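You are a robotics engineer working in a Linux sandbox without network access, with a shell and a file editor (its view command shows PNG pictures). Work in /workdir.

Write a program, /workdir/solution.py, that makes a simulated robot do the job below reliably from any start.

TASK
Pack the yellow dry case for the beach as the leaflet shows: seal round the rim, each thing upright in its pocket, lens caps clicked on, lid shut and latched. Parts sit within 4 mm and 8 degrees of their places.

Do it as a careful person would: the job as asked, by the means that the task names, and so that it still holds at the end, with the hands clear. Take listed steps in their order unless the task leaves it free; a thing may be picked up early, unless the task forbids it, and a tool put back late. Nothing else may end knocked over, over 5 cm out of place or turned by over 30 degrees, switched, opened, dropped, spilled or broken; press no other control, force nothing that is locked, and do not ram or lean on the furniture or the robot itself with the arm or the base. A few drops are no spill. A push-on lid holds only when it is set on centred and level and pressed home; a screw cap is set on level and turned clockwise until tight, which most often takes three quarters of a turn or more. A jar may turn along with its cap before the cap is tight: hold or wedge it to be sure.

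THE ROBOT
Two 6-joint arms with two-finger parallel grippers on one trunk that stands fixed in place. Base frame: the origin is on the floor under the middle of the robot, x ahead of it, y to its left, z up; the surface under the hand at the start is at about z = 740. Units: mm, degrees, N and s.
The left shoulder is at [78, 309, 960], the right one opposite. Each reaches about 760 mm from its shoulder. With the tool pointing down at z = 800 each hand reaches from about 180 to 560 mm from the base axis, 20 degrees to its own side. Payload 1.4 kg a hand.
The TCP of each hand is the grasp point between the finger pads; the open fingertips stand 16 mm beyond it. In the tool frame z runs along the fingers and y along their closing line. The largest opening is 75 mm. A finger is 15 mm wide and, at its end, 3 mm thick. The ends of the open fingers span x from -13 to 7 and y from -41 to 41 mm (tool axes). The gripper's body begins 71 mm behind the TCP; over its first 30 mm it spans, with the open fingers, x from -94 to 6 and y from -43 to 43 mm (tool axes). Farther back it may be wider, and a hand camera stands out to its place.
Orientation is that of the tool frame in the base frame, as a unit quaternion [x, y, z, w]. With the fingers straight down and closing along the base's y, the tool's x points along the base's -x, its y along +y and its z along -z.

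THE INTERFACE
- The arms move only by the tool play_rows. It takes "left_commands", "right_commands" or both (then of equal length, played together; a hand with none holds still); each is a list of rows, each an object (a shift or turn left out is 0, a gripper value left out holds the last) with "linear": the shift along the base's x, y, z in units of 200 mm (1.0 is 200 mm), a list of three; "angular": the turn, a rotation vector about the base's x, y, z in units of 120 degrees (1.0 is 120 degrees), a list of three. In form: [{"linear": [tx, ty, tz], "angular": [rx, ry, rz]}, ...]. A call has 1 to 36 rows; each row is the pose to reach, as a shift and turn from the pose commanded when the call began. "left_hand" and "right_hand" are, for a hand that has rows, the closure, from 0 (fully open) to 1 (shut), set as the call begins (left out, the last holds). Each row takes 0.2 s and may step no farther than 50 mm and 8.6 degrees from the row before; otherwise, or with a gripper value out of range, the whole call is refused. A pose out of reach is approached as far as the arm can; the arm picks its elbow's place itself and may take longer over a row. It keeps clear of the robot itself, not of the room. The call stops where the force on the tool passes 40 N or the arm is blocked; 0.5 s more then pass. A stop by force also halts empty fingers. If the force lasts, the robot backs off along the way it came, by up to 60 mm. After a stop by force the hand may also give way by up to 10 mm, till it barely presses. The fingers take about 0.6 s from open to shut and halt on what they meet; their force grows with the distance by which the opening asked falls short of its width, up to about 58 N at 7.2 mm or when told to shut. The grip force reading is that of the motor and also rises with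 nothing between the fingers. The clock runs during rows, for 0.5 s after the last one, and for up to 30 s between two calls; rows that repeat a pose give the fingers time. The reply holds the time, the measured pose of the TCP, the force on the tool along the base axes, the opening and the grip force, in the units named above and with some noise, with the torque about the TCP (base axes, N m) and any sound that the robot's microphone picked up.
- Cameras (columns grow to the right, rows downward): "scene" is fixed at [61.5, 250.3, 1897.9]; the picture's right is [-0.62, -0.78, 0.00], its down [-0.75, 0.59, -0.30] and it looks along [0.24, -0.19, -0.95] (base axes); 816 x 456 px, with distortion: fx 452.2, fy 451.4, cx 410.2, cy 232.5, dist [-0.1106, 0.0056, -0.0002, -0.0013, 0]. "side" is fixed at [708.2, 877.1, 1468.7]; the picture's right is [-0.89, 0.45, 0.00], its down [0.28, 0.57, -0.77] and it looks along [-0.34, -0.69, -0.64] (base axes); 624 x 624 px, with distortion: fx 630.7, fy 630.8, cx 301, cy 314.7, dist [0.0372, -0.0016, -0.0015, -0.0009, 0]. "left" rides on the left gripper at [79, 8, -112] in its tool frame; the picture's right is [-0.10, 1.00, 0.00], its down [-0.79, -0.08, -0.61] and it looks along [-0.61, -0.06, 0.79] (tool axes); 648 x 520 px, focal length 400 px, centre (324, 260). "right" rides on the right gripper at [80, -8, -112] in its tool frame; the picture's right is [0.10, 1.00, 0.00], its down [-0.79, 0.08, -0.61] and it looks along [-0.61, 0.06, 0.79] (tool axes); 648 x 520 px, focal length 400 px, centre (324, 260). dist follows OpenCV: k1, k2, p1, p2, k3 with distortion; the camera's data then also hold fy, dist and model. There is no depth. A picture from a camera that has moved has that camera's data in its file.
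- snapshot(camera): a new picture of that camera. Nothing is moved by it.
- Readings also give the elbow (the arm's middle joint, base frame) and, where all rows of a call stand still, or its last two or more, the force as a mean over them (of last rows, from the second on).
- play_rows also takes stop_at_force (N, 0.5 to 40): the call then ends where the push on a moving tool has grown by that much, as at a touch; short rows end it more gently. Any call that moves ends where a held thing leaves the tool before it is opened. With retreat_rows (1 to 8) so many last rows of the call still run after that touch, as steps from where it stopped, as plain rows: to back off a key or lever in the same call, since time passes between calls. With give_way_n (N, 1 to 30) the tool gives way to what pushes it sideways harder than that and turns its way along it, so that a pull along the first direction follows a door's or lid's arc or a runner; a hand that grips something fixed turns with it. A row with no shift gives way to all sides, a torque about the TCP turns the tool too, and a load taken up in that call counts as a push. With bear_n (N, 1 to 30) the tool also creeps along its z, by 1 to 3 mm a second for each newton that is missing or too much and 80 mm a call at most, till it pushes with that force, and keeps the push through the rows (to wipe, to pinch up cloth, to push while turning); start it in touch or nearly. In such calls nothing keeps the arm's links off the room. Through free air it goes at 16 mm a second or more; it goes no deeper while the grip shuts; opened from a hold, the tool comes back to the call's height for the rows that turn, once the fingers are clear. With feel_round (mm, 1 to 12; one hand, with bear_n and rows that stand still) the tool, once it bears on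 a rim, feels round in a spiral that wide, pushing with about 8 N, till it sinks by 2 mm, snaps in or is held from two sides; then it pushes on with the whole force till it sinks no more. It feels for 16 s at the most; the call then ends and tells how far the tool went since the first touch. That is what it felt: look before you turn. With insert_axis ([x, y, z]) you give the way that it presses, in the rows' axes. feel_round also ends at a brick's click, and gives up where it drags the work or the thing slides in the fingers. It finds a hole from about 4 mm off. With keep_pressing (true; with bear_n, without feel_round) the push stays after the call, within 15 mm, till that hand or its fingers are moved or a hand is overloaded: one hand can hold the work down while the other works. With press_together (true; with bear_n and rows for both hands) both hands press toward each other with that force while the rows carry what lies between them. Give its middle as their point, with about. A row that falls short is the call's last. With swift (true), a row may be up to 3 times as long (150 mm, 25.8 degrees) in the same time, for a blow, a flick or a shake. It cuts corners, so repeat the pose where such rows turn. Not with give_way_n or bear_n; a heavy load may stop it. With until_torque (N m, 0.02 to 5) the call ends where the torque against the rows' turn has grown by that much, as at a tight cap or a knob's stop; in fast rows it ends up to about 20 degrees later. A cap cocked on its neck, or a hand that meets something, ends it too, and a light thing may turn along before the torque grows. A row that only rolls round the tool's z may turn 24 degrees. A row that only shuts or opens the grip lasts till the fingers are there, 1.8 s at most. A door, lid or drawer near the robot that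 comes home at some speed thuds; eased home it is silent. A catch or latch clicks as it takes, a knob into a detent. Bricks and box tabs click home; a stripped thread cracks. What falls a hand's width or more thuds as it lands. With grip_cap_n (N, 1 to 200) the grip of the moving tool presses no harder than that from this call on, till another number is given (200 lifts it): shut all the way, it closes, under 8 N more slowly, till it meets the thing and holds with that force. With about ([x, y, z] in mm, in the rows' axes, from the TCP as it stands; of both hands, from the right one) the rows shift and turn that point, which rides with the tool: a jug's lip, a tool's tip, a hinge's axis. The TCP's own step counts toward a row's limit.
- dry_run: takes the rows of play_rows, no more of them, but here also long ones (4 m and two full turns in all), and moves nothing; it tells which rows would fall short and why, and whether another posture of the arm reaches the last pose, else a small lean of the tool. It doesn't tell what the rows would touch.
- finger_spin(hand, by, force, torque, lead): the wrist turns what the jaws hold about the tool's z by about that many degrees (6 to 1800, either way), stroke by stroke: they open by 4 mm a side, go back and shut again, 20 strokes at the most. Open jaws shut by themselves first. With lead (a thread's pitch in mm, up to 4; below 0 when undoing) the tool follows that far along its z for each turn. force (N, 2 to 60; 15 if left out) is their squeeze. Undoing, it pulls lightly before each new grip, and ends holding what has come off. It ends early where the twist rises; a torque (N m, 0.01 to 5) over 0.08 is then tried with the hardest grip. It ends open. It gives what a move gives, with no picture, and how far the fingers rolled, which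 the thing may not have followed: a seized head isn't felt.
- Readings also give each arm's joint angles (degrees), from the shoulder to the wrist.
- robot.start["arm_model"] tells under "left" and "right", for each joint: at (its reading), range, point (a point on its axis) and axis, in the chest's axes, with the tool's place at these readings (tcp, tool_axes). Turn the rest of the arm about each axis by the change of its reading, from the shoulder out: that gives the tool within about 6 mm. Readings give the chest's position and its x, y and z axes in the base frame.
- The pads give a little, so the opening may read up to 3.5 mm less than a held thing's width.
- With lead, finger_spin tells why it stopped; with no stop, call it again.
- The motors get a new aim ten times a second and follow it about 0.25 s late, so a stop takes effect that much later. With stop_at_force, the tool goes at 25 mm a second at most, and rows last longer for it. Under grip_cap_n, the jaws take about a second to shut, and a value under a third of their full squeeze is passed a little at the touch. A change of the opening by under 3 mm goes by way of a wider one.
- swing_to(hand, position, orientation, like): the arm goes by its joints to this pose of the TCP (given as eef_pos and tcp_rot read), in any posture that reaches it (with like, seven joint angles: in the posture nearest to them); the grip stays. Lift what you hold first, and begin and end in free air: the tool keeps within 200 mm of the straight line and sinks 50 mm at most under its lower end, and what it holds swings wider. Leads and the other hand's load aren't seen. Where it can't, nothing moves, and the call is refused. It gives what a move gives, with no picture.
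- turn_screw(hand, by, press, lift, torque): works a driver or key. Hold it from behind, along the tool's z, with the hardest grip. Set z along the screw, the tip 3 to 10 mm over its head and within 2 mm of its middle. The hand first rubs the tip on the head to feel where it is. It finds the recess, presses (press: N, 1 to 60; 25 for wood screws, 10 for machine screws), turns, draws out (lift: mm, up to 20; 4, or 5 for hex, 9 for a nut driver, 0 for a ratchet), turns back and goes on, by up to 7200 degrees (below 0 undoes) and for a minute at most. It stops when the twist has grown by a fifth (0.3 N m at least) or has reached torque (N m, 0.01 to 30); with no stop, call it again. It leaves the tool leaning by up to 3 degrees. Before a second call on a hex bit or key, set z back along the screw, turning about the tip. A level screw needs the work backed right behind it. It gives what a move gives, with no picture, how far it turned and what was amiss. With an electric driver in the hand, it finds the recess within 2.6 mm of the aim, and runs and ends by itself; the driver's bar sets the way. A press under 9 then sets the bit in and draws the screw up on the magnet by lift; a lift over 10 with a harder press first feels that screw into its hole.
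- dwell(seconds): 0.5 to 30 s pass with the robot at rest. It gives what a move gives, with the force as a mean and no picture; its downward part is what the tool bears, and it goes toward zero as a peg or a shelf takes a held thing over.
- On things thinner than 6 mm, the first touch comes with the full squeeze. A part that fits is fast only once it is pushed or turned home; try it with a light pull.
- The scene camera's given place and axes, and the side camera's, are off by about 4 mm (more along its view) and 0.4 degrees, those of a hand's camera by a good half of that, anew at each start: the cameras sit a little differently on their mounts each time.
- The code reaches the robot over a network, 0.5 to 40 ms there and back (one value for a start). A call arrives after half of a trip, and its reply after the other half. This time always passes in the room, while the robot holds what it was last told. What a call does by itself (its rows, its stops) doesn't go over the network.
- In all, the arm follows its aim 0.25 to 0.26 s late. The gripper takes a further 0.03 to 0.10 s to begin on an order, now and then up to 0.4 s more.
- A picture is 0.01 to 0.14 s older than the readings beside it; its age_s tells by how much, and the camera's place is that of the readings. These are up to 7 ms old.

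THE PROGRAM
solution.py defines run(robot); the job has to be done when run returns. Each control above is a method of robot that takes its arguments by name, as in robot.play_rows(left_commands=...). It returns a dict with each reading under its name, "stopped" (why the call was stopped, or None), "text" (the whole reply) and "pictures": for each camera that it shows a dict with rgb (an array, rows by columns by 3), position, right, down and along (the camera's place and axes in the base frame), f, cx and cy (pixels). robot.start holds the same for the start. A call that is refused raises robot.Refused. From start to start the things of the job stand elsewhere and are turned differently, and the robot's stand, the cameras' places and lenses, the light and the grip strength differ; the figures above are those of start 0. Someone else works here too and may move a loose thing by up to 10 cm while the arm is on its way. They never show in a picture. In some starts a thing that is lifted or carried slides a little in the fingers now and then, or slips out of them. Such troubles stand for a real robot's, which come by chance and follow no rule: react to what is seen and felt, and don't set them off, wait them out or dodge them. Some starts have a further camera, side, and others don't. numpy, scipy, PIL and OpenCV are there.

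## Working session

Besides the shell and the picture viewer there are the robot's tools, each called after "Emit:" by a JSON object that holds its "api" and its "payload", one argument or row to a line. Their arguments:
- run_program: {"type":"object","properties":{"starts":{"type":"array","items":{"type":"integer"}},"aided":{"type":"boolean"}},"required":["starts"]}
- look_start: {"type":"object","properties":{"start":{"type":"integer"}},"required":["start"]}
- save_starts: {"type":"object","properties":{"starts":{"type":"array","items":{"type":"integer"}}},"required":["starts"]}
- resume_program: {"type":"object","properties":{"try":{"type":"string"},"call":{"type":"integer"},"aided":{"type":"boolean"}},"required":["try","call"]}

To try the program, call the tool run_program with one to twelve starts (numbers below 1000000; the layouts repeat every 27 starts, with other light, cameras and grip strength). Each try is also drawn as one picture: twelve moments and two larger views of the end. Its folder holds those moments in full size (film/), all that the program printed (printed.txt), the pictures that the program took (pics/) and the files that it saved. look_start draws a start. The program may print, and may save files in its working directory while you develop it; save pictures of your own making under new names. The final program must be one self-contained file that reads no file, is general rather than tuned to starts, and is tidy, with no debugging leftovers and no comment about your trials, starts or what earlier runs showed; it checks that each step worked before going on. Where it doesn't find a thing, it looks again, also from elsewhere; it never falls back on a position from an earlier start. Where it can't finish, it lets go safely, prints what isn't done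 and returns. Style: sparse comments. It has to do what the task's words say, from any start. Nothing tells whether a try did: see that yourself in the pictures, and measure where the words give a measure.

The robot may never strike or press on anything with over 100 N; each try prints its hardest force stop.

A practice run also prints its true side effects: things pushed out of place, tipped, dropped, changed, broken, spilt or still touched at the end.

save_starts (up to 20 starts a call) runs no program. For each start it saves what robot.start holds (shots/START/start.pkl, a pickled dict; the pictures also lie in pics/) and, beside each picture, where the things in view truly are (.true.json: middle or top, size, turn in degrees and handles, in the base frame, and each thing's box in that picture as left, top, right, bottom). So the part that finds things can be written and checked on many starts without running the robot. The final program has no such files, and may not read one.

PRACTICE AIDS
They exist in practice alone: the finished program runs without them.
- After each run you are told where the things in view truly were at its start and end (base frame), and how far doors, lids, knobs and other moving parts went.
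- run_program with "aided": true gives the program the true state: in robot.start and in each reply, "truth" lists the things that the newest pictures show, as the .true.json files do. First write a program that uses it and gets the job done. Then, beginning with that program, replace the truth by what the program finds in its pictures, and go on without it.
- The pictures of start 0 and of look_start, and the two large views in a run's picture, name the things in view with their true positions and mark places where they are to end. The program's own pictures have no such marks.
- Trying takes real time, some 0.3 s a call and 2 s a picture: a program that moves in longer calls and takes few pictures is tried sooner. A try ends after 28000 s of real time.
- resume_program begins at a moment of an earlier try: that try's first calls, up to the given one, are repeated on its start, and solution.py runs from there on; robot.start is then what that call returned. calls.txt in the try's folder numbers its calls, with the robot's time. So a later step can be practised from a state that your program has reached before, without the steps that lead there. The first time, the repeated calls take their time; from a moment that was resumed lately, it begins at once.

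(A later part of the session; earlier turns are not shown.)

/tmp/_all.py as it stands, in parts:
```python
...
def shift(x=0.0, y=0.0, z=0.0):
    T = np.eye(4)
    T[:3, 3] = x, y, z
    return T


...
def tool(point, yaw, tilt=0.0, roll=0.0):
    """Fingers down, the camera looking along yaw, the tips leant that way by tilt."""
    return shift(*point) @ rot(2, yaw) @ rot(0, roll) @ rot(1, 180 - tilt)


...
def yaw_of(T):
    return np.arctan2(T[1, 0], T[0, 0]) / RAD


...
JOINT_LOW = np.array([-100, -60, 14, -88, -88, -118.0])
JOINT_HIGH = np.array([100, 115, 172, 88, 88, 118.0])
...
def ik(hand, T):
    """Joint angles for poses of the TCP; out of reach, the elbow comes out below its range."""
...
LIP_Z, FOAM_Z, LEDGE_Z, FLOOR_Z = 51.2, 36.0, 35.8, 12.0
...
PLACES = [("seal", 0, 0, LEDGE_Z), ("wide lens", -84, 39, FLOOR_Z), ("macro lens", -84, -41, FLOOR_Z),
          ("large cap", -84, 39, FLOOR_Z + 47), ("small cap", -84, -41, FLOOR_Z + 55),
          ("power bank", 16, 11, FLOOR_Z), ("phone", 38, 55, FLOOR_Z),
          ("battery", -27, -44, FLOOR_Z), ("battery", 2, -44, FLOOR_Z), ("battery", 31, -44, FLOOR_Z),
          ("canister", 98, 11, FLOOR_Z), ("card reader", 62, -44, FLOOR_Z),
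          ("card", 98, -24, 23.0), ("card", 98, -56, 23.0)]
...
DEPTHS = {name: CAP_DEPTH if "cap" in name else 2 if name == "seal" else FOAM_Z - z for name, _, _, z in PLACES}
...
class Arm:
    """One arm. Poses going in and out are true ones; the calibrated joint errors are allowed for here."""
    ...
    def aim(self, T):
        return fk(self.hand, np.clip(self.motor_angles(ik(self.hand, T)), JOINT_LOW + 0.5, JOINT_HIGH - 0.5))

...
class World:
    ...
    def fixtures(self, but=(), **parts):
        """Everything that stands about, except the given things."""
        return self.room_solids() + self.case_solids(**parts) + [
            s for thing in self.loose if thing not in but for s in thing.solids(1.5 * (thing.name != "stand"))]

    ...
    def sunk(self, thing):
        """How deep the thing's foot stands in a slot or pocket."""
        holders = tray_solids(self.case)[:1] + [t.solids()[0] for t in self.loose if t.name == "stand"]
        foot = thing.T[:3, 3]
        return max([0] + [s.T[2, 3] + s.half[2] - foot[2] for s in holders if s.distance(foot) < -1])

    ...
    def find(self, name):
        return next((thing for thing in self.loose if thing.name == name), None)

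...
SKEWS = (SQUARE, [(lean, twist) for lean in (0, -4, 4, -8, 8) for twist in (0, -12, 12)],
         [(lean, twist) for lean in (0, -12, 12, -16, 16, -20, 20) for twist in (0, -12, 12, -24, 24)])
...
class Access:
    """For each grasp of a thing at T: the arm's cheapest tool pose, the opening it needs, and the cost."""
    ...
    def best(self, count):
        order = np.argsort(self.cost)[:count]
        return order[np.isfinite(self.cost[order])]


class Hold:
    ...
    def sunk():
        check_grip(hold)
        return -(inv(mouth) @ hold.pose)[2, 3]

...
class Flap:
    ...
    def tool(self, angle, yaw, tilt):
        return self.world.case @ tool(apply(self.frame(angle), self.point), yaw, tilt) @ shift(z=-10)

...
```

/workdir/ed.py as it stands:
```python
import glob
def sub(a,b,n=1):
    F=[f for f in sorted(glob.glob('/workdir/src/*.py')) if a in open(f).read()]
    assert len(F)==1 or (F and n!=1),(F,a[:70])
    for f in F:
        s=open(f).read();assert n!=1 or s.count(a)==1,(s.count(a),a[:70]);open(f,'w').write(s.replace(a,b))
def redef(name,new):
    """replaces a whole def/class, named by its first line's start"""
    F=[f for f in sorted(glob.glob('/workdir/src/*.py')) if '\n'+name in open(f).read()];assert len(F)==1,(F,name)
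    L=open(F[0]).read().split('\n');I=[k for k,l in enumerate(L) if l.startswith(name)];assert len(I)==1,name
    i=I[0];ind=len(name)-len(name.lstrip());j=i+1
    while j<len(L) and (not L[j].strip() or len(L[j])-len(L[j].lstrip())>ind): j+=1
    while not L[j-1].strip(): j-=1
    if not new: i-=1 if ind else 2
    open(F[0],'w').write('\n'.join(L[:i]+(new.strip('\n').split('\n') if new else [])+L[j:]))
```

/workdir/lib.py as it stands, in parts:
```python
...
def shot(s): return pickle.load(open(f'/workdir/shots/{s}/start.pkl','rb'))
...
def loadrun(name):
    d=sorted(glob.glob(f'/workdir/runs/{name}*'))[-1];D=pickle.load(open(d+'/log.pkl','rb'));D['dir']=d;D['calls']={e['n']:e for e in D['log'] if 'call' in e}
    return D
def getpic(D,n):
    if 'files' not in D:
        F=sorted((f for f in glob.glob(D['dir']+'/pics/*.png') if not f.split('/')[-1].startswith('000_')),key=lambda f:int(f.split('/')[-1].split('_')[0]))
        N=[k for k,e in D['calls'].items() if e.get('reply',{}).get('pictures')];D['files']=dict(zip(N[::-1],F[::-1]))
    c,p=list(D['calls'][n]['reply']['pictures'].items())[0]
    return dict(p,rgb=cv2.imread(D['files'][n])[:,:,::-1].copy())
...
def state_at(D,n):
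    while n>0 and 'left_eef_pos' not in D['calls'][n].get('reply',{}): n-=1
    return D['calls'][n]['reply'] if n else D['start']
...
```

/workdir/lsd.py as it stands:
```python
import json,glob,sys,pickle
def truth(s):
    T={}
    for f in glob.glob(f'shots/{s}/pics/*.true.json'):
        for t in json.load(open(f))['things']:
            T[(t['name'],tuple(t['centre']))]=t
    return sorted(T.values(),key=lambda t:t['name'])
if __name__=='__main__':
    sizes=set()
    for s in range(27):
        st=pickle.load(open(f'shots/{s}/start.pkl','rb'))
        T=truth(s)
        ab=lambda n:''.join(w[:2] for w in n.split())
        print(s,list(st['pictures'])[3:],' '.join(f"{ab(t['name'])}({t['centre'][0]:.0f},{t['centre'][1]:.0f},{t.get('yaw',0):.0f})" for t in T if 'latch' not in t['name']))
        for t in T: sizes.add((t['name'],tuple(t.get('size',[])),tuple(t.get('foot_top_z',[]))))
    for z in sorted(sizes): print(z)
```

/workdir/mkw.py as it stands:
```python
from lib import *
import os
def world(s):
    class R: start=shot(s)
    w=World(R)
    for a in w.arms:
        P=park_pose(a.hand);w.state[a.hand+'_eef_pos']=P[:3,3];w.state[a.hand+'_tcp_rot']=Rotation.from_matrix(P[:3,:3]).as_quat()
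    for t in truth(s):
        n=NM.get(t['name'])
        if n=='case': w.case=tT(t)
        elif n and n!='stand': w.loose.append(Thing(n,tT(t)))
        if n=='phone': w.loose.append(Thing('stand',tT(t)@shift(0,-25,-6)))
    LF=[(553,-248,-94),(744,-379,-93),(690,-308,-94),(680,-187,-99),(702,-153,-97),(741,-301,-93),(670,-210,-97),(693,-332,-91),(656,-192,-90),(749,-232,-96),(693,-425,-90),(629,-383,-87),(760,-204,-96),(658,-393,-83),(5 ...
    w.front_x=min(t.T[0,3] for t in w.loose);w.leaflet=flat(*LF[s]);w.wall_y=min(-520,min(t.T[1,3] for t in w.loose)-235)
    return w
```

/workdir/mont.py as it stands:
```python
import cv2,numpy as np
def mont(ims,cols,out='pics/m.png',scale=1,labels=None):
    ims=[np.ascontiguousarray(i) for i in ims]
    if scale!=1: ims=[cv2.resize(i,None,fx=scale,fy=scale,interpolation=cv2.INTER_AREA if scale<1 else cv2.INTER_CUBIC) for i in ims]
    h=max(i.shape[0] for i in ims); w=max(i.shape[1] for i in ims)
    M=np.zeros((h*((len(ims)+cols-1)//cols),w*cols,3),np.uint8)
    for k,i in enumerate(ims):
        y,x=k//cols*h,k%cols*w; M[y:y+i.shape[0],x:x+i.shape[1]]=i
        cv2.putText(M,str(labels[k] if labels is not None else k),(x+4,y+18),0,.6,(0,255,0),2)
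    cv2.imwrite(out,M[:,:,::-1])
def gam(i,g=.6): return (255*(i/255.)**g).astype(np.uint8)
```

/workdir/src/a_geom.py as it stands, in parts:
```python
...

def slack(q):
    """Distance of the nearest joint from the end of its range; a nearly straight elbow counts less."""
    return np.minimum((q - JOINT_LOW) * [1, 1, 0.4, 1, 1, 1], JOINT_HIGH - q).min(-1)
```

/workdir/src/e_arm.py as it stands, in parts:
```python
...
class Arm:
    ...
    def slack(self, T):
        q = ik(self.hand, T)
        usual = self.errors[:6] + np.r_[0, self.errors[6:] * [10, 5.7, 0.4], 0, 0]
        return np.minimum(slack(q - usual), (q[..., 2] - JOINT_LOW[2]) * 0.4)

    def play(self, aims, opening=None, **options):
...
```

Emit:
{"api": "run_program", "payload": {
  "starts": [1],
  "aided": true
}}

```text
start 1: the program ran to its end; ended at 314 s after 132 calls; force stops 0; side effects: none; picture: runs/018_start1/film.png
truly, at the start (base frame, mm): dry case middle [517.0, 50.0, 766.0], turned -90.0 degrees; wide lens middle [369.0, 388.0, 767.0], turned -86.0 degrees; macro lens middle [386.0, 308.0, 771.0], turned -125.0 degrees; spare phone middle [604.0, -253.0, 779.0], turned -87.0 degrees; camera card middle [552.0, -215.0, 762.0], turned -87.0 degrees; camera card middle [556.0, -295.0, 762.0], turned -87.0 degrees; orange power bank middle [533.0, -126.0, 769.0], turned -180.0 degrees; spare battery middle [395.0, -397.0, 766.0], turned 116.0 degrees; spare battery middle [341.0, -105.0, 766.0], turned 61.0 degrees; spare battery middle [736.0, -115.0, 766.0], turned -14.0 degrees; pocket card reader middle [342.0, -255.0, 763.0], turned -151.0 degrees; silica gel canister middle [479.0, -221.0, 763.0], turned 0.0 degrees; case seal middle [657.0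, 388.0, 746.0], turned -159.0 degrees; large lens cap middle [422.0, 619.0, 746.0], turned -66.0 degrees; small lens cap middle [369.0, 222.0, 746.0], turned 103.0 degrees; left dry case latch middle [392.0, 118.0, 769.0], turned to 65.0 degrees (shut 0.0, open 65.0)
truly, at the end (base frame, mm): dry case middle [517.0, 50.0, 766.0], turned -90.0 degrees; wide lens middle [369.0, 388.0, 767.0], turned -86.0 degrees; macro lens middle [386.0, 308.0, 771.0], turned -125.0 degrees; spare phone middle [604.0, -253.0, 779.0], turned -87.0 degrees; camera card middle [552.0, -215.0, 762.0], turned -87.0 degrees; camera card middle [556.0, -295.0, 762.0], turned -87.0 degrees; orange power bank middle [533.0, -126.0, 769.0], turned -180.0 degrees; spare battery middle [395.0, -397.0, 766.0], turned 116.0 degrees; spare battery middle [341.0, -105.0, 766.0], turned 61.0 degrees; spare battery middle [736.0, -115.0, 766.0], turned -14.0 degrees; pocket card reader middle [342.0, -255.0, 763.0], turned -151.0 degrees; silica gel canister middle [479.0, -221.0, 763.0], turned 0.0 degrees; case seal middle [657.0, 388.0, 746.0], turned -159.0 degrees; large lens cap middle [422.0, 619.0, 746.0], turned -66.0 degrees; small lens cap middle [369.0, 222.0, 746.0], turned 103.0 degrees; dry case lid middle [697.0, 50.0, 859.0], turned to 122.0 degrees (shut 0.0, open 122.0)
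truly, parts that move: left dry case latch turns from 0 (shut) to 65 (open) degrees: 65 at the start, 65 to 65 on the way, 65 at the end; dry case lid turns from 0 (shut) to 122 (open) degrees: 122 at the start, 122 to 122 on the way, 122 at the end
```

```bash
cd /workdir && cat runs/018_start1/o.txt
```

```text
left tiny mean [-0.42  0.64  0.76  0.04 -0.09  0.13] sd [0.05 0.   0.11 0.   0.   0.  ]
left 0.3 mean [-0.21  0.21  0.2   0.04 -0.04  0.13] sd [0.18 0.1  0.18 0.   0.06 0.  ]
left updown fast mean [-0.42  0.53  0.49  0.04 -0.01  0.11] sd [0.25 0.21 0.4  0.   0.06 0.04]
left updown slow mean [-0.37  0.35  0.48  0.06  0.1   0.04] sd [0.36 0.11 0.35 0.01 0.06 0.05]
left updown hold mean [-0.35  0.28  0.62  0.06  0.11  0.01] sd [0.15 0.13 0.19 0.   0.05 0.  ]
left sway mean [-0.36  0.11  0.34 -0.01  0.13 -0.02] sd [0.2  0.16 0.16 0.06 0.04 0.05]
left steps down mean [-0.46  0.09  0.54 -0.05  0.14 -0.01] sd [0.26 0.23 0.27 0.   0.04 0.04]
left far mean [-0.35  0.28  1.12 -0.06  0.02 -0.01] sd [0.44 0.22 0.24 0.   0.04 0.04]
right tiny mean [ 0.62  1.42 -0.4   0.07 -0.29 -0.11] sd [0.06 0.05 0.03 0.   0.   0.  ]
right 0.3 mean [-0.23  0.72 -1.35  0.02 -0.08 -0.11] sd [0.78 0.56 0.6  0.06 0.16 0.01]
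right updown fast mean [-1.04 -0.58 -1.23 -0.01  0.09 -0.15] sd [0.72 0.19 1.06 0.08 0.18 0.05]
right updown slow mean [-1.37 -0.47 -1.3  -0.07  0.15 -0.13] sd [0.57 0.32 0.92 0.07 0.11 0.01]
right updown hold mean [-1.23 -0.76 -1.44 -0.07  0.18 -0.14] sd [0.36 0.23 0.37 0.06 0.08 0.04]
right sway mean [-0.84 -0.42 -0.63 -0.01  0.01 -0.09] sd [0.87 0.41 1.54 0.11 0.24 0.05]
right steps down mean [-1.21 -0.53 -1.47 -0.05  0.15 -0.03] sd [0.48 0.33 0.81 0.06 0.13 0.05]
125 TEXT right hand out of reach, approached as far as the arm can: row 1 (row 1: the arm can't take that pose from this posture; short by 11.0 mm and 0.0 degrees)
126 TEXT right hand out of reach, approached as far as the arm can: row 1 (row 1: the arm can't take that pose from this posture; short by 9.0 mm and 0.0 degrees)
127 TEXT right hand out of reach, approached as far as the arm can: row 2 (row 2: the arm can't take that pose from this posture; short by 20.0 mm and 1.0 degrees)
128 TEXT right hand out of reach, approached as far as the arm can: row 1 (row 1: the arm can't take that pose from this posture; short by 7.0 mm and 0.0 degrees)
129 TEXT right hand out of reach, approached as far as the arm can: row 1 (row 1: the arm can't take that pose from this posture; short by 9.0 mm and 0.0 degrees)
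130 TEXT right hand out of reach, approached as far as the arm can: row 1 (row 1: the arm can't take that pose from this posture; short by 8.0 mm and 0.0 degrees)
131 TEXT right hand out of reach, approached as far as the arm can: row 1 (row 1: the arm can't take that pose from this posture; short by 6.0 mm and 0.0 degrees)
132 TEXT right hand out of reach, approached as far as the arm can: row 1 (row 1: the arm can't take that pose from this posture; short by 6.0 mm and 0.0 degrees)
right far mean [0. 0. 0. 0. 0. 0.] sd [0. 0. 0. 0. 0. 0.]
132 cpu 0
```

```bash
cd /workdir && python3 - <<'E'
from lib import *
D=loadrun('018')
for n,e in D['calls'].items():
    if n not in (69,70,85,86,87,88,109,110,111,112,123,124,125,126,127,128,132): continue
    h='right';r=e['reply'];a=Arm(None,h,r)
    print(n,r['t'],r[h+'_joint angles'],r[h+'_eef_pos'])
C=a.aim(tool((600,-100,880),20,25))
for z in (0,20,40): print(ik('right',shift(z=z)@C))
print(D['calls'][125]['reply']['text'][:300])
D=loadrun('016_start1')
for n in (314,315,341,342,371,372,382,383):
    e=D['calls'][n];r=e['reply']
    if e['call']=='play_rows': print(n,r['right_joint angles'],(np.array(e['args']['right_commands'][-1]['linear'])*200).round(1),[x[60:] for x in r['text'].split('\n') if 'reach' in x])
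for nm,N in(('016_start1',(164,244,430,470)),('016_start4',(140,323,364)),('016_start5',(344,380,580))):
    D=loadrun(nm)
    for n in N: r=state_at(D,n);print(nm,n,r['left_joint angles'],r['right_joint angles'])
print([x for x in r['text'].split('\n') if 'joints allow' in x])
print(D['start']['arm_model']['right'])
E
```

```text
69 168.5 [20.5, 68.9, 0.0, 19.5, 64.8, 90.2, 0.5] [602.5, -97.9, 888.0]
70 169.4 [20.5, 68.9, 0.0, 19.4, 64.8, 90.2, 0.5] [602.5, -97.9, 888.1]
85 183.5 [20.4, 67.6, 0.0, 22.4, 63.7, 90.2, 0.4] [600.1, -99.9, 885.5]
86 184.8 [20.4, 67.6, 0.0, 22.2, 63.8, 90.2, 0.4] [600.2, -99.7, 887.1]
87 186.1 [20.4, 68.2, 0.0, 21.1, 64.4, 90.2, 0.4] [600.7, -99.7, 886.8]
88 187.4 [20.3, 68.1, 0.0, 21.1, 64.2, 90.2, 0.4] [601.5, -100.1, 887.5]
109 258.2 [20.4, 68.2, 0.0, 20.6, 64.5, 90.2, 0.4] [601.7, -99.4, 889.1]
110 264.3 [20.3, 68.1, 0.0, 21.3, 64.3, 90.2, 0.4] [600.8, -100.1, 886.4]
111 270.4 [20.3, 68.9, 0.0, 19.6, 65.1, 90.2, 0.4] [601.3, -99.8, 886.7]
112 276.6 [20.4, 69.2, 0.0, 18.4, 65.6, 90.2, 0.4] [602.0, -99.0, 890.0]
123 307.4 [20.4, 66.1, 0.0, 27.1, 60.4, 90.2, 0.4] [600.5, -99.2, 877.7]
124 308.3 [20.4, 65.7, 0.0, 28.3, 59.6, 90.2, 0.4] [600.9, -99.7, 876.1]
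125 309.0 [20.3, 68.9, 0.0, 17.8, 67.0, 90.2, 0.3] [598.8, -100.9, 894.1]
126 309.7 [20.4, 67.3, 0.0, 18.2, 66.1, 90.2, 0.3] [602.4, -98.5, 908.6]
127 310.6 [20.3, 69.0, 0.0, 15.3, 69.3, 90.2, 0.3] [596.0, -101.5, 903.4]
128 311.4 [20.3, 69.0, 0.0, 15.6, 69.2, 90.2, 0.3] [595.8, -101.5, 902.0]
132 314.2 [20.4, 69.0, 0.0, 14.8, 69.5, 90.2, 0.3] [596.8, -100.7, 906.5]
[20.34 72.59 14.5  69.11 -0.14  0.31]
[20.34 72.21 10.99 73.01 -0.14  0.31]
[20.34 71.69  7.87 76.65 -0.14  0.31]
t: 309.0
left_eef_pos: [174.7, 299.9, 1074.2]
left_tcp_rot: [-0.001, 0.944, 0.001, 0.33]
left_wrist_force: [-0.3, 0.2, -0.1]
left_torque: [0.01, 0.0, 0.0]
left_grip_width: 19.9
left_grip_force: 0.0
left_joint angles: [0.4, -52.2, 0.0, 114.2, 79.5, 90.4, 0.4]
left_elbow: [-129.2, 301.2, 1122.0]
right
314 [21.1, 83.0, 0.0, 14.7, 71.4, 60.6, 113.9] [ 1.7 -8.1 -3.7] []
315 [20.9, 83.4, 0.0, 13.2, 73.5, 62.2, 113.6] [ 0.1  0.  -9.5] ["ow 6 (row 6: the arm can't take that pose from this posture; short by 8.0 mm and 2.0 degrees)"]
341 [21.2, 80.8, 0.0, 18.7, 68.5, 60.4, 113.7] [  2.8 -11.8   0.8] []
342 [21.2, 80.8, 0.0, 18.7, 68.5, 60.4, 113.7] [ 0.1  0.  -9.5] ["ow 1 (row 1: the arm can't take that pose from this posture; short by 5.0 mm and 1.0 degrees)"]
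371 [21.0, 82.0, 0.0, 16.1, 70.0, 63.7, 113.3] [-0.2 -0.1 29.5] []
372 [21.2, 81.8, 0.0, 17.1, 69.0, 62.9, 113.4] [-10.7   8.   -5.3] ["ow 3 (row 3: the arm can't take that pose from this posture; short by 3.0 mm and 1.0 degrees)"]
382 [20.7, 78.4, 0.0, 18.5, 73.4, 64.8, 114.4] [-9.6 -5.9 12. ] []
383 [11.7, 70.1, 0.0, 27.8, 83.4, 58.2, 88.7] [   9.2 -227.   -17.6] ['ow 5 (row 5: joint 4 at its end (1 is at the shoulder); short by 24.0 mm and 4.0 degrees)']
016_start1 164 [12.3, 59.5, 0.0, 51.6, 64.8, 83.6, 100.6] [1.6, -52.3, 0.0, 115.0, 78.2, 90.8, 1.0]
016_start1 244 [1.5, -52.8, 0.0, 115.9, 77.4, 93.4, -0.5] [31.0, 64.9, 0.0, 40.3, 52.5, 59.6, -53.4]
016_start1 430 [0.9, -52.6, 0.0, 115.9, 77.6, 92.7, -1.2] [41.2, 61.0, 0.0, 47.0, 56.6, 76.8, -45.0]
016_start1 470 [0.9, -52.7, 0.0, 115.9, 77.6, 92.6, -1.2] [51.4, 31.8, 0.0, 110.3, -17.2, 136.8, 29.0]
016_start4 140 [1.0, 50.3, 0.0, 66.6, 63.1, 85.1, 101.9] [1.9, -52.1, 0.0, 115.4, 77.9, 88.9, 1.9]
016_start4 323 [0.3, -51.0, 0.0, 113.9, 80.9, 91.3, 0.2] [39.3, 63.0, 0.0, 43.2, 48.1, 92.7, 12.0]
016_start4 364 [0.3, -51.1, 0.0, 113.9, 80.9, 91.2, 0.2] [48.2, 62.1, 0.0, 45.1, 54.4, 107.3, 49.3]
016_start5 344 [-0.2, -52.1, 0.0, 115.3, 78.1, 89.3, 2.5] [51.6, 61.9, 0.0, 34.2, 60.7, 82.9, -36.0]
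016_start5 380 [26.8, 31.7, 0.0, 100.3, 30.9, 61.7, -56.5] [0.5, -53.2, 0.0, 114.5, 71.2, 92.0, 1.0]
016_start5 580 [1.5, -52.3, 0.0, 115.4, 78.0, 90.1, 3.7] [44.9, 38.2, 0.0, 82.5, 37.8, 81.7, -42.4]
["right joints allow a turn about the tool's z of: [160.0, -70.0]"]
{'at': [-33.41, 4.77, 0.0, 94.56, 80.83, 90.47, -33.93], 'range': [[-148.0, 173.0], [-88.0, 118.0], [0.0, 0.0], [2.0, 175.0], [-88.0, 88.0], [2.0, 178.0], [-118.0, 118.0]], 'point': [[60.0, -300.0, -40.9], [76.7, -311.0, 0.0], [76.7, -311.0, 0.0], [95.0, -323.1, 263.1], [305.0, -461.6, 282.6], [337.7, -483.2, 208.5], [304.5, -461.7, 173.3]], 'axis': [[0.0, 0.0, 1.0], [0.5507, 0.8347, 0.0], [0.0, 0.0, 0.0], [0.5507, 0.8347, 0.0], [0.5507, 0.8347, 0.0], [-0.8347, 0.5507, 0.0027], [-0.0068, -0.0053, -1.0]], 'slides': [False, False, False, False, False, False, False], 'tcp': [259.7, -462.8, 42.6], 'tool_axes': [[-0.9999, -0.009, 0.0068], [-0.009, 0.9999, -0.0053], [-0.0068, -0.0053, -1.0]]}
```

```bash
cd /workdir && awk '$1>=265 && $1<300' runs/016_start1/o.txt | sed 's/name=//; s/wide=.*//; s/ f=.*//' | cut -c1-110; python3 - <<'E'
from lib import *
D=loadrun('016_start1')
for n in range(266,292):
    e=D['calls'][n];r=e['reply']
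    if e['call']=='play_rows': print(n,r['right_joint angles'],r['right_eef_pos'],r['right_grip_width'],r['right_wrist_force'])
    else: print(n,[(t['name'][:7],t['centre'],t['yaw'],t['tilt']) for t in r['truth'] if t['name'] in('spare phone','slotted block')])
mont([gam(getpic(D,n)['rgb'],.7)[::-1,::-1] for n in (267,279)],2)
E
```

```text
265 case d=[1.5 1. -0.3 -0. 0.2 -0.2] q=0.88/334
265 inspect power bank qs=[86.9 94.7 97.3] high=0.9 q=0.87/103
265 ck 
265 plan phone hand=right cost=8.3 last=True tilt=30
267 spot phone radius=0 merit=1.54 q=0.68/162
267 spot stand radius=0 merit=1.63 q=0.79/387
267 spot canister radius=0 merit=1.67 q=0.88/77
270 at grip miss=[3.3 -9.5 -8.8 -5.2 0.3 0.8]
270 SETBACK why=the fingers met something at the phone
273 ck 
275 lost view=[551.9 -266.4 1072.7]
277 spot phone radius=125 merit=1.36 q=0.55/119
277 spot stand radius=0 merit=1.35 q=0.55/321
277 spot canister radius=0 merit=1.7 q=0.92/44
277 plan phone hand=right cost=9.4 last=True tilt=30
279 spot phone radius=0 merit=1.52 q=0.68/156
279 spot battery radius=0 merit=1.66 q=0.75/115
279 elsewhere d=[-0.7 -14. -2.2 -0.1 2.5 -1. ]
279 plan phone hand=right cost=10.8 last=True tilt=30
281 spot phone radius=0 merit=1.49 q=0.65/137
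281 spot battery radius=0 merit=1.69 q=0.78/118
285 at grip miss=[1.2 0.2 2.9 -0.1 -0.3 0. ]
286 gripped width=8.6 slid=[1.3 0. -2.3 -0. -0.1 -0. ] force=50.3
289 held phone kept=0.79 slid=0.79 d=[-1.8 0.3 0.6 -0.2 -0.6 0.1] 
291 held phone kept=0.87 slid=0.91 d=[-1.6 0.5 -0.2 -0.4 -0.5 -0. ] 
291 case d=[-1.6 6.8 0.5 -0.1 0.1 -0.2] q=0.91/350
291 case moved r=[-1.6 6.8 0.5 -0.1 0.1 -0.2]
294 held phone kept=0.88 slid=0.93 d=[-1.7 0.4 1.6 -0.4 -1.3 -0. ] 
294 case d=[-1. 0.5 -1.2 -0. -0. 0.2] q=0.91/352
295 over off=[-2.1 -11.9 -0.7 -2.2 1.6 0.2] lead=[2.7 -5.4 -17.5 -3.3 -0.8 -0.2]
296 down off=[-9.7 -8.4 -3.7 -1.4 4.1 1. ] lead=[0.3 -10.4 -24. -5.8 -0. -1.1]
266 [-9.4, 73.8, 0.0, 24.3, 79.4, 59.3, 74.9] [594.1, -265.4, 863.3] 58.5 [-3.3, 0.6, 0.2]
267 [('spare p', [604.0, -253.0, 779.0], -87.0, 0), ('slotted', [578.0, -254.0, 749.0], -87.0, 0)]
268 [-8.7, 80.2, 0.0, 19.5, 80.7, 59.1, 76.2] [592.3, -257.9, 828.1] 33.6 [1.0, -1.8, 1.7]
269 [-8.5, 84.0, 0.0, 16.3, 78.8, 53.3, 77.0] [601.1, -245.5, 821.2] 33.8 [-0.4, -6.7, 15.1]
270 [-8.0, 82.7, 0.0, 20.0, 76.9, 54.4, 77.6] [599.3, -242.8, 814.4] 33.8 [-1.3, -9.6, 26.9]
271 [-8.2, 84.0, 0.0, 16.5, 78.8, 52.4, 77.2] [600.8, -240.8, 821.9] 33.6 [-0.1, -4.1, 10.3]
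272 [-8.2, 83.8, 0.0, 16.8, 78.5, 52.3, 77.2] [601.4, -240.6, 823.1] 33.6 [0.7, -4.0, 9.7]
273 [-9.7, 69.5, 0.0, 34.5, 76.6, 52.6, 75.4] [582.1, -252.2, 871.7] 33.4 [6.7, -1.6, -0.7]
274 [20.7, 48.6, 0.0, 51.0, 69.3, 113.1, -83.0] [569.5, -219.9, 945.7] 75.0 [-9.2, -4.2, -2.0]
275 [('spare p', [609.0, -234.0, 779.0], -86.0, 11), ('slotted', [578.0, -237.0, 749.0], -86.0, 0)]
276 [20.8, 48.6, 0.0, 50.9, 69.3, 113.1, -83.0] [569.5, -219.7, 946.3] 75.0 [-2.8, -0.9, -1.0]
277 [('spare p', [609.0, -234.0, 779.0], -86.0, 11), ('slotted', [578.0, -237.0, 749.0], -86.0, 0)]
278 [-6.2, 68.5, 0.0, 36.6, 68.1, 58.6, 76.0] [600.5, -234.7, 858.0] 65.0 [3.6, -0.6, 0.2]
279 [('spare p', [609.0, -234.0, 779.0], -86.0, 11), ('slotted', [578.0, -237.0, 749.0], -86.0, 0)]
280 [-5.0, 72.5, 0.0, 28.5, 73.0, 58.9, 78.4] [603.8, -224.5, 857.0] 65.0 [-8.7, 1.6, -0.2]
281 [('spare p', [609.0, -234.0, 779.0], -86.0, 11), ('slotted', [578.0, -237.0, 749.0], -86.0, 0)]
282 [-5.3, 70.3, 0.0, 36.8, 65.5, 58.3, 78.3] [605.4, -225.7, 841.5] 40.1 [8.7, -1.8, -0.1]
283 [-6.0, 73.8, 0.0, 38.5, 60.3, 58.3, 77.7] [608.3, -232.7, 803.2] 40.1 [-2.3, 0.2, 0.2]
284 [-5.8, 74.5, 0.0, 37.2, 60.5, 58.5, 77.5] [610.3, -231.9, 802.8] 40.1 [-7.7, 0.8, 0.5]
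285 [-5.9, 74.5, 0.0, 38.0, 60.5, 58.4, 77.5] [608.0, -232.3, 799.4] 40.1 [5.6, -0.6, -0.7]
286 [-6.0, 74.3, 0.0, 38.4, 60.5, 58.1, 77.6] [606.5, -231.8, 799.8] 8.6 [-4.7, 0.1, -0.3]
287 [-5.9, 73.9, 0.0, 38.0, 61.3, 58.7, 77.6] [607.1, -233.0, 804.2] 8.6 [7.1, -1.3, -3.6]
288 [-5.9, 71.8, 0.0, 33.9, 67.0, 58.7, 77.6] [608.1, -232.7, 840.8] 8.6 [-2.8, 1.2, -2.8]
289 [('spare p', [613.0, -236.0, 820.0], -86.0, 12), ('slotted', [591.0, -237.0, 749.0], -86.0, 0)]
290 [21.1, 76.5, 0.0, 20.8, 69.5, 62.1, 113.2] [569.8, 18.9, 856.8] 8.6 [-6.4, -2.5, -0.1]
291 [('spare p', [565.0, 8.0, 832.0], -90.0, 1)]
```

View /workdir/pics/m.png

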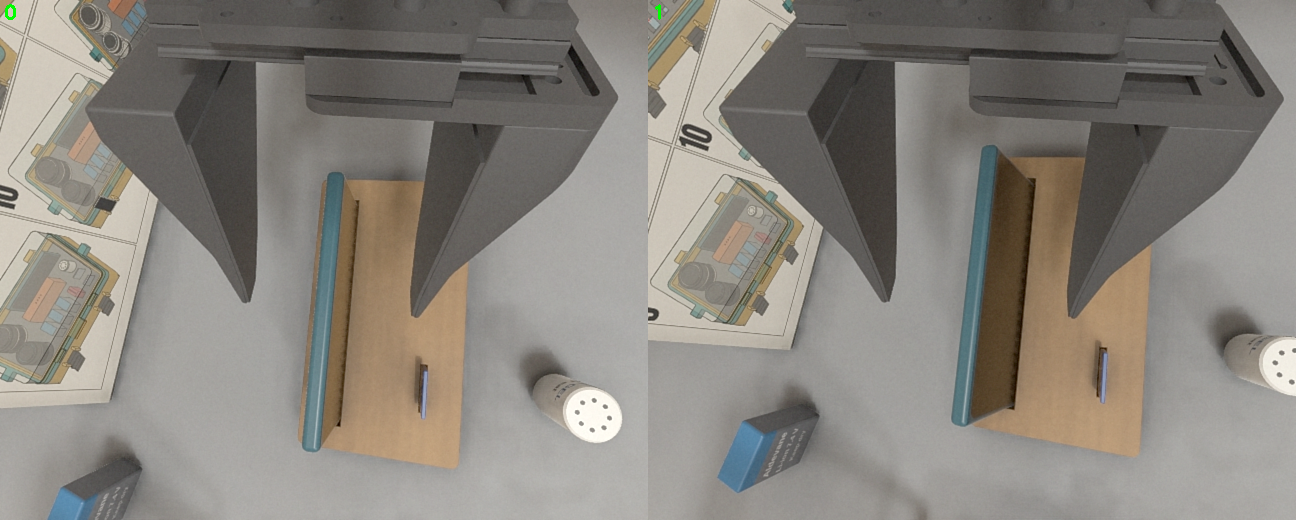

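```bash
cd /workdir && python3 - <<'E'
from ed import *
redef('def slack','''
def slack(q):
    """Distance of the nearest joint from the end of its range; for the elbow, a third of the reach left in mm."""
    low = q - JOINT_LOW
    low[..., 2] *= abs(low[..., 2]) / 150
    return np.minimum(low, JOINT_HIGH - q).min(-1)
''')
sub('''        return np.minimum(slack(q - usual), (q[..., 2] - JOINT_LOW[2]) * 0.4)
''','''        return slack(q - usual)
''')
E
cat > feas.py <<'E'
from mkw import *
for s in map(int,sys.argv[1:]) if sys.argv[1:] else range(27):
    w=world(s);out=[]
    for place in PLACES:
        name,x,y,z=place;goal=w.case@shift(x,y,LIP_Z-2 if name=='seal' else z);th=w.find(name);so=w.fixtures([th])
        g=[Access(a,name,goal,so,4,DEPTHS[name]+6) for a in w.arms];txt=''
        if not any(len(x.best(1)) for x in g):
            for l in (3,6):
                g=[Access(a,name,goal,so,4,DEPTHS[name]+6,[(-l,0),(l,0)]) for a in w.arms];txt=f'G{l}'
                if any(len(x.best(1)) for x in g): break
        for k,sk in enumerate(SKEWS):
            t=[Access(a,name,th.T,so,12,w.sunk(th)+6,sk) for a in w.arms]
            if any(len(x.best(1)) for x in t): break
        d=min((a.cost+b.cost).min() for a,b in zip(t,g))
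        if d>6 or k or txt: out.append(f"{name[:6]}{txt}{'*'*k} d={d:.0f} t={min(a.cost.min() for a in t):.0f} g={min(a.cost.min() for a in g):.0f}")
        w.loose.remove(th);w.filled.append(place)
    print(s,w.case[:2,3],round(yaw_of(w.case)),' | '.join(out),flush=True)
E
time python3 feas.py
```

```text
0 [398.  46.] -91 
1 [517.  50.] -90 phone* d=inf t=6 g=2 | batter** d=23 t=19 g=1
2 [467. 100.] -90 
3 [557. 212.] -44 power  d=inf t=0 g=0 | phone d=inf t=0 g=1 | card d=inf t=0 g=1 | card d=inf t=0 g=1
4 [493. 154.] -93 phone d=inf t=1 g=1
5 [468. 100.] -90 
6 [442. 109.] -94 phone d=8 t=0 g=0
7 [520. 103.] -104 
8 [435. 107.] -90 
9 [542. 171.] -82 power  d=9 t=0 g=0 | phone d=7 t=3 g=3 | card* d=inf t=6 g=0
10 [517.   3.] -85 phone d=inf t=1 g=3
11 [405.  26.] -9 
12 [510. 104.] -90 phone** d=inf t=14 g=2 | card** d=9 t=8 g=0 | card** d=9 t=8 g=0
13 [414. -35.] -76 
14 [390.  49.] -91 
15 [386. -11.] -92 
16 [522. 114.] -88 phone** d=inf t=11 g=2 | card* d=5 t=4 g=0
17 [417. 200.] -90 
18 [466.  29.] -2 Traceback (most recent call last):
  File "/workdir/feas.py", line 12, in <module>
    t=[Access(a,name,th.T,so,12,w.sunk(th)+6,sk) for a in w.arms]
                     ^^^^
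AttributeError: 'NoneType' object has no attribute 'T'

real	1m2.871s
user	1m0.924s
sys	0m2.059s
```

```bash
cd /workdir && sed -i 's/^        g=\[Access(a,name,goal,so,4,DEPTHS\[name\]+6) for a in w.arms\];txt=..$/        if th is None: w.filled.append(place);continue\n&/' feas.py && python3 feas.py 18 19 20 21 22 23 24 25 26; python3 - <<'E'
from mkw import *
ims=[]
for s in (1,12,16,26):
    p=shot(s)['pictures']['scene'];ims.append(gam(p['rgb'],.8)[20:400,130:720])
    w=world(s);print(s,[(t.name,t.T[:2,3],round(yaw_of(t.T))) for t in w.loose if t.name=='phone'])
mont(ims,2,labels=[1,12,16,26])
E
```

```text
18 [466.  29.] -2 
19 [454. 207.] -59 power  d=inf t=0 g=0
20 [359.  47.] -86 batter** d=inf t=inf g=0
21 [493.   3.] -94 phone d=inf t=1 g=1
22 [433. 168.] -96 power  d=inf t=0 g=0
23 [523. 171.] -88 phone* d=inf t=6 g=2
24 [506. 125.] -85 phone d=inf t=1 g=1
25 [511. 111.] -86 phone d=9 t=0 g=1
26 [488.  43.] -89 macro ** d=inf t=inf g=0 | phone** d=14 t=11 g=1 | card* d=6 t=5 g=0 | card* d=6 t=6 g=0
1 [('phone', array([ 604., -253.]), -87)]
12 [('phone', array([ 665., -141.]), -86)]
16 [('phone', array([ 664., -213.]), -99)]
26 [('phone', array([ 657., -236.]), -93)]
```

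View /workdir/pics/m.png

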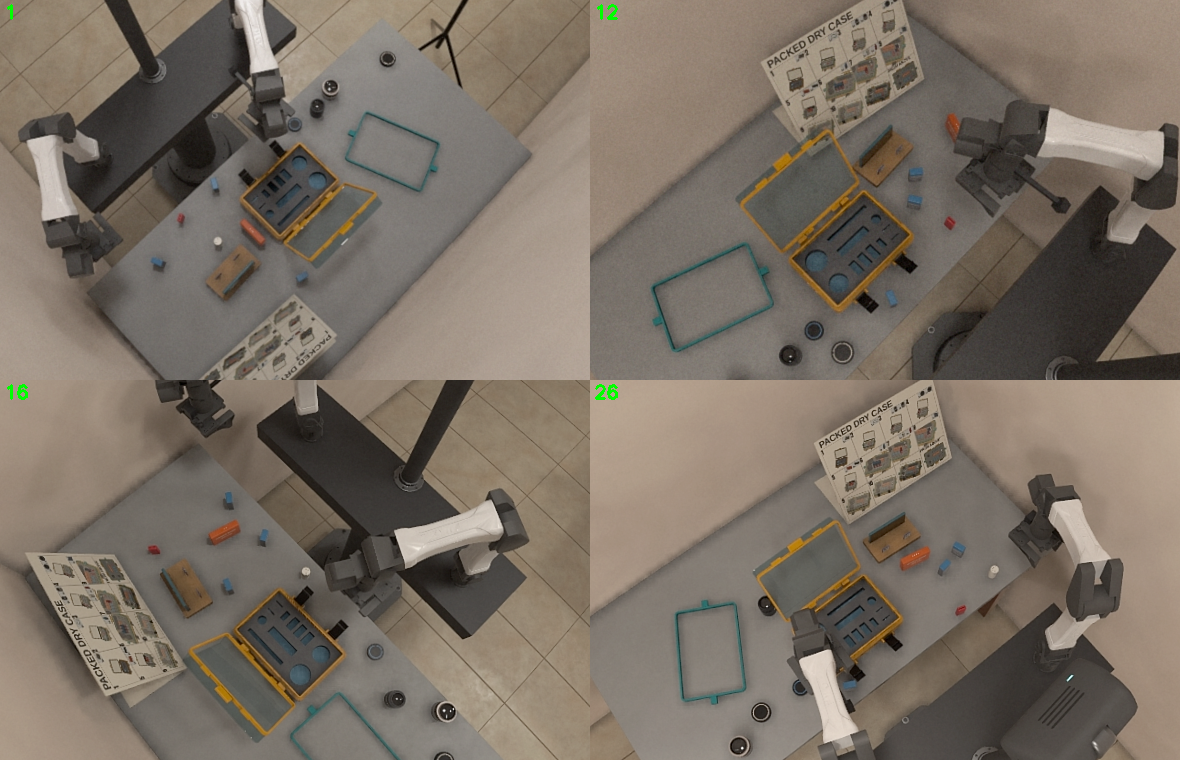

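```bash
cd /workdir && awk '$1>=382 && $1<450' runs/016_start4/o.txt | grep -E "plan|inspect|spot name=card|home|SETB" | cut -c1-110 | head -20; python3 mk.py 016_start4 inspect name=card
```

```text
382 inspect name=card reader qs=[91.5 96.4 97.5] high=0.6 q=0.91/38
382 plan name=card hand=right cost=0.5 last=True tilt=20
384 spot name=card radius=0 merit=1.77 q=0.98/24
403 home off=[0.5 -0.5 -12.7 0.2 0.2 -0.3] lead=[-0.8 3.1 -6.9 -0.2 -0. 0.4]
407 inspect name=card qs=[87. 90.1 68.5] high=0.1 q=0.87/23
407 plan name=card hand=right cost=0.3 last=True tilt=15
409 spot name=card radius=0 merit=1.76 q=0.97/23
426 home off=[0.1 -0.8 -12.7 0.1 -0.1 0.2] lead=[2.3 -1.4 -1.9 0.3 0. 0.2]
430 inspect name=card qs=[64.9 63.4 79. ] high=18.0 q=0.79/26
432 inspect name=card qs=[60.2 75.9 95.5] high=16.2 q=0.96/23
432 plan name=card hand=left cost=0.1 last=True tilt=0
435 spot name=card radius=0 merit=0
437 spot name=card radius=125 merit=0.8 q=0.35/10
439 spot name=card radius=125 merit=0.55 q=0.00/0
443 spot name=card radius=90 merit=0.49 q=0.04/14
445 spot name=card radius=90 merit=0.64 q=0.21/28
447 spot name=card radius=90 merit=0.73 q=0.22/30
449 spot name=card radius=90 merit=1.47 q=0.99/9
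449 plan name=lid hand=left end=88 yaw=90 tilts=[57.5 47.5]
```

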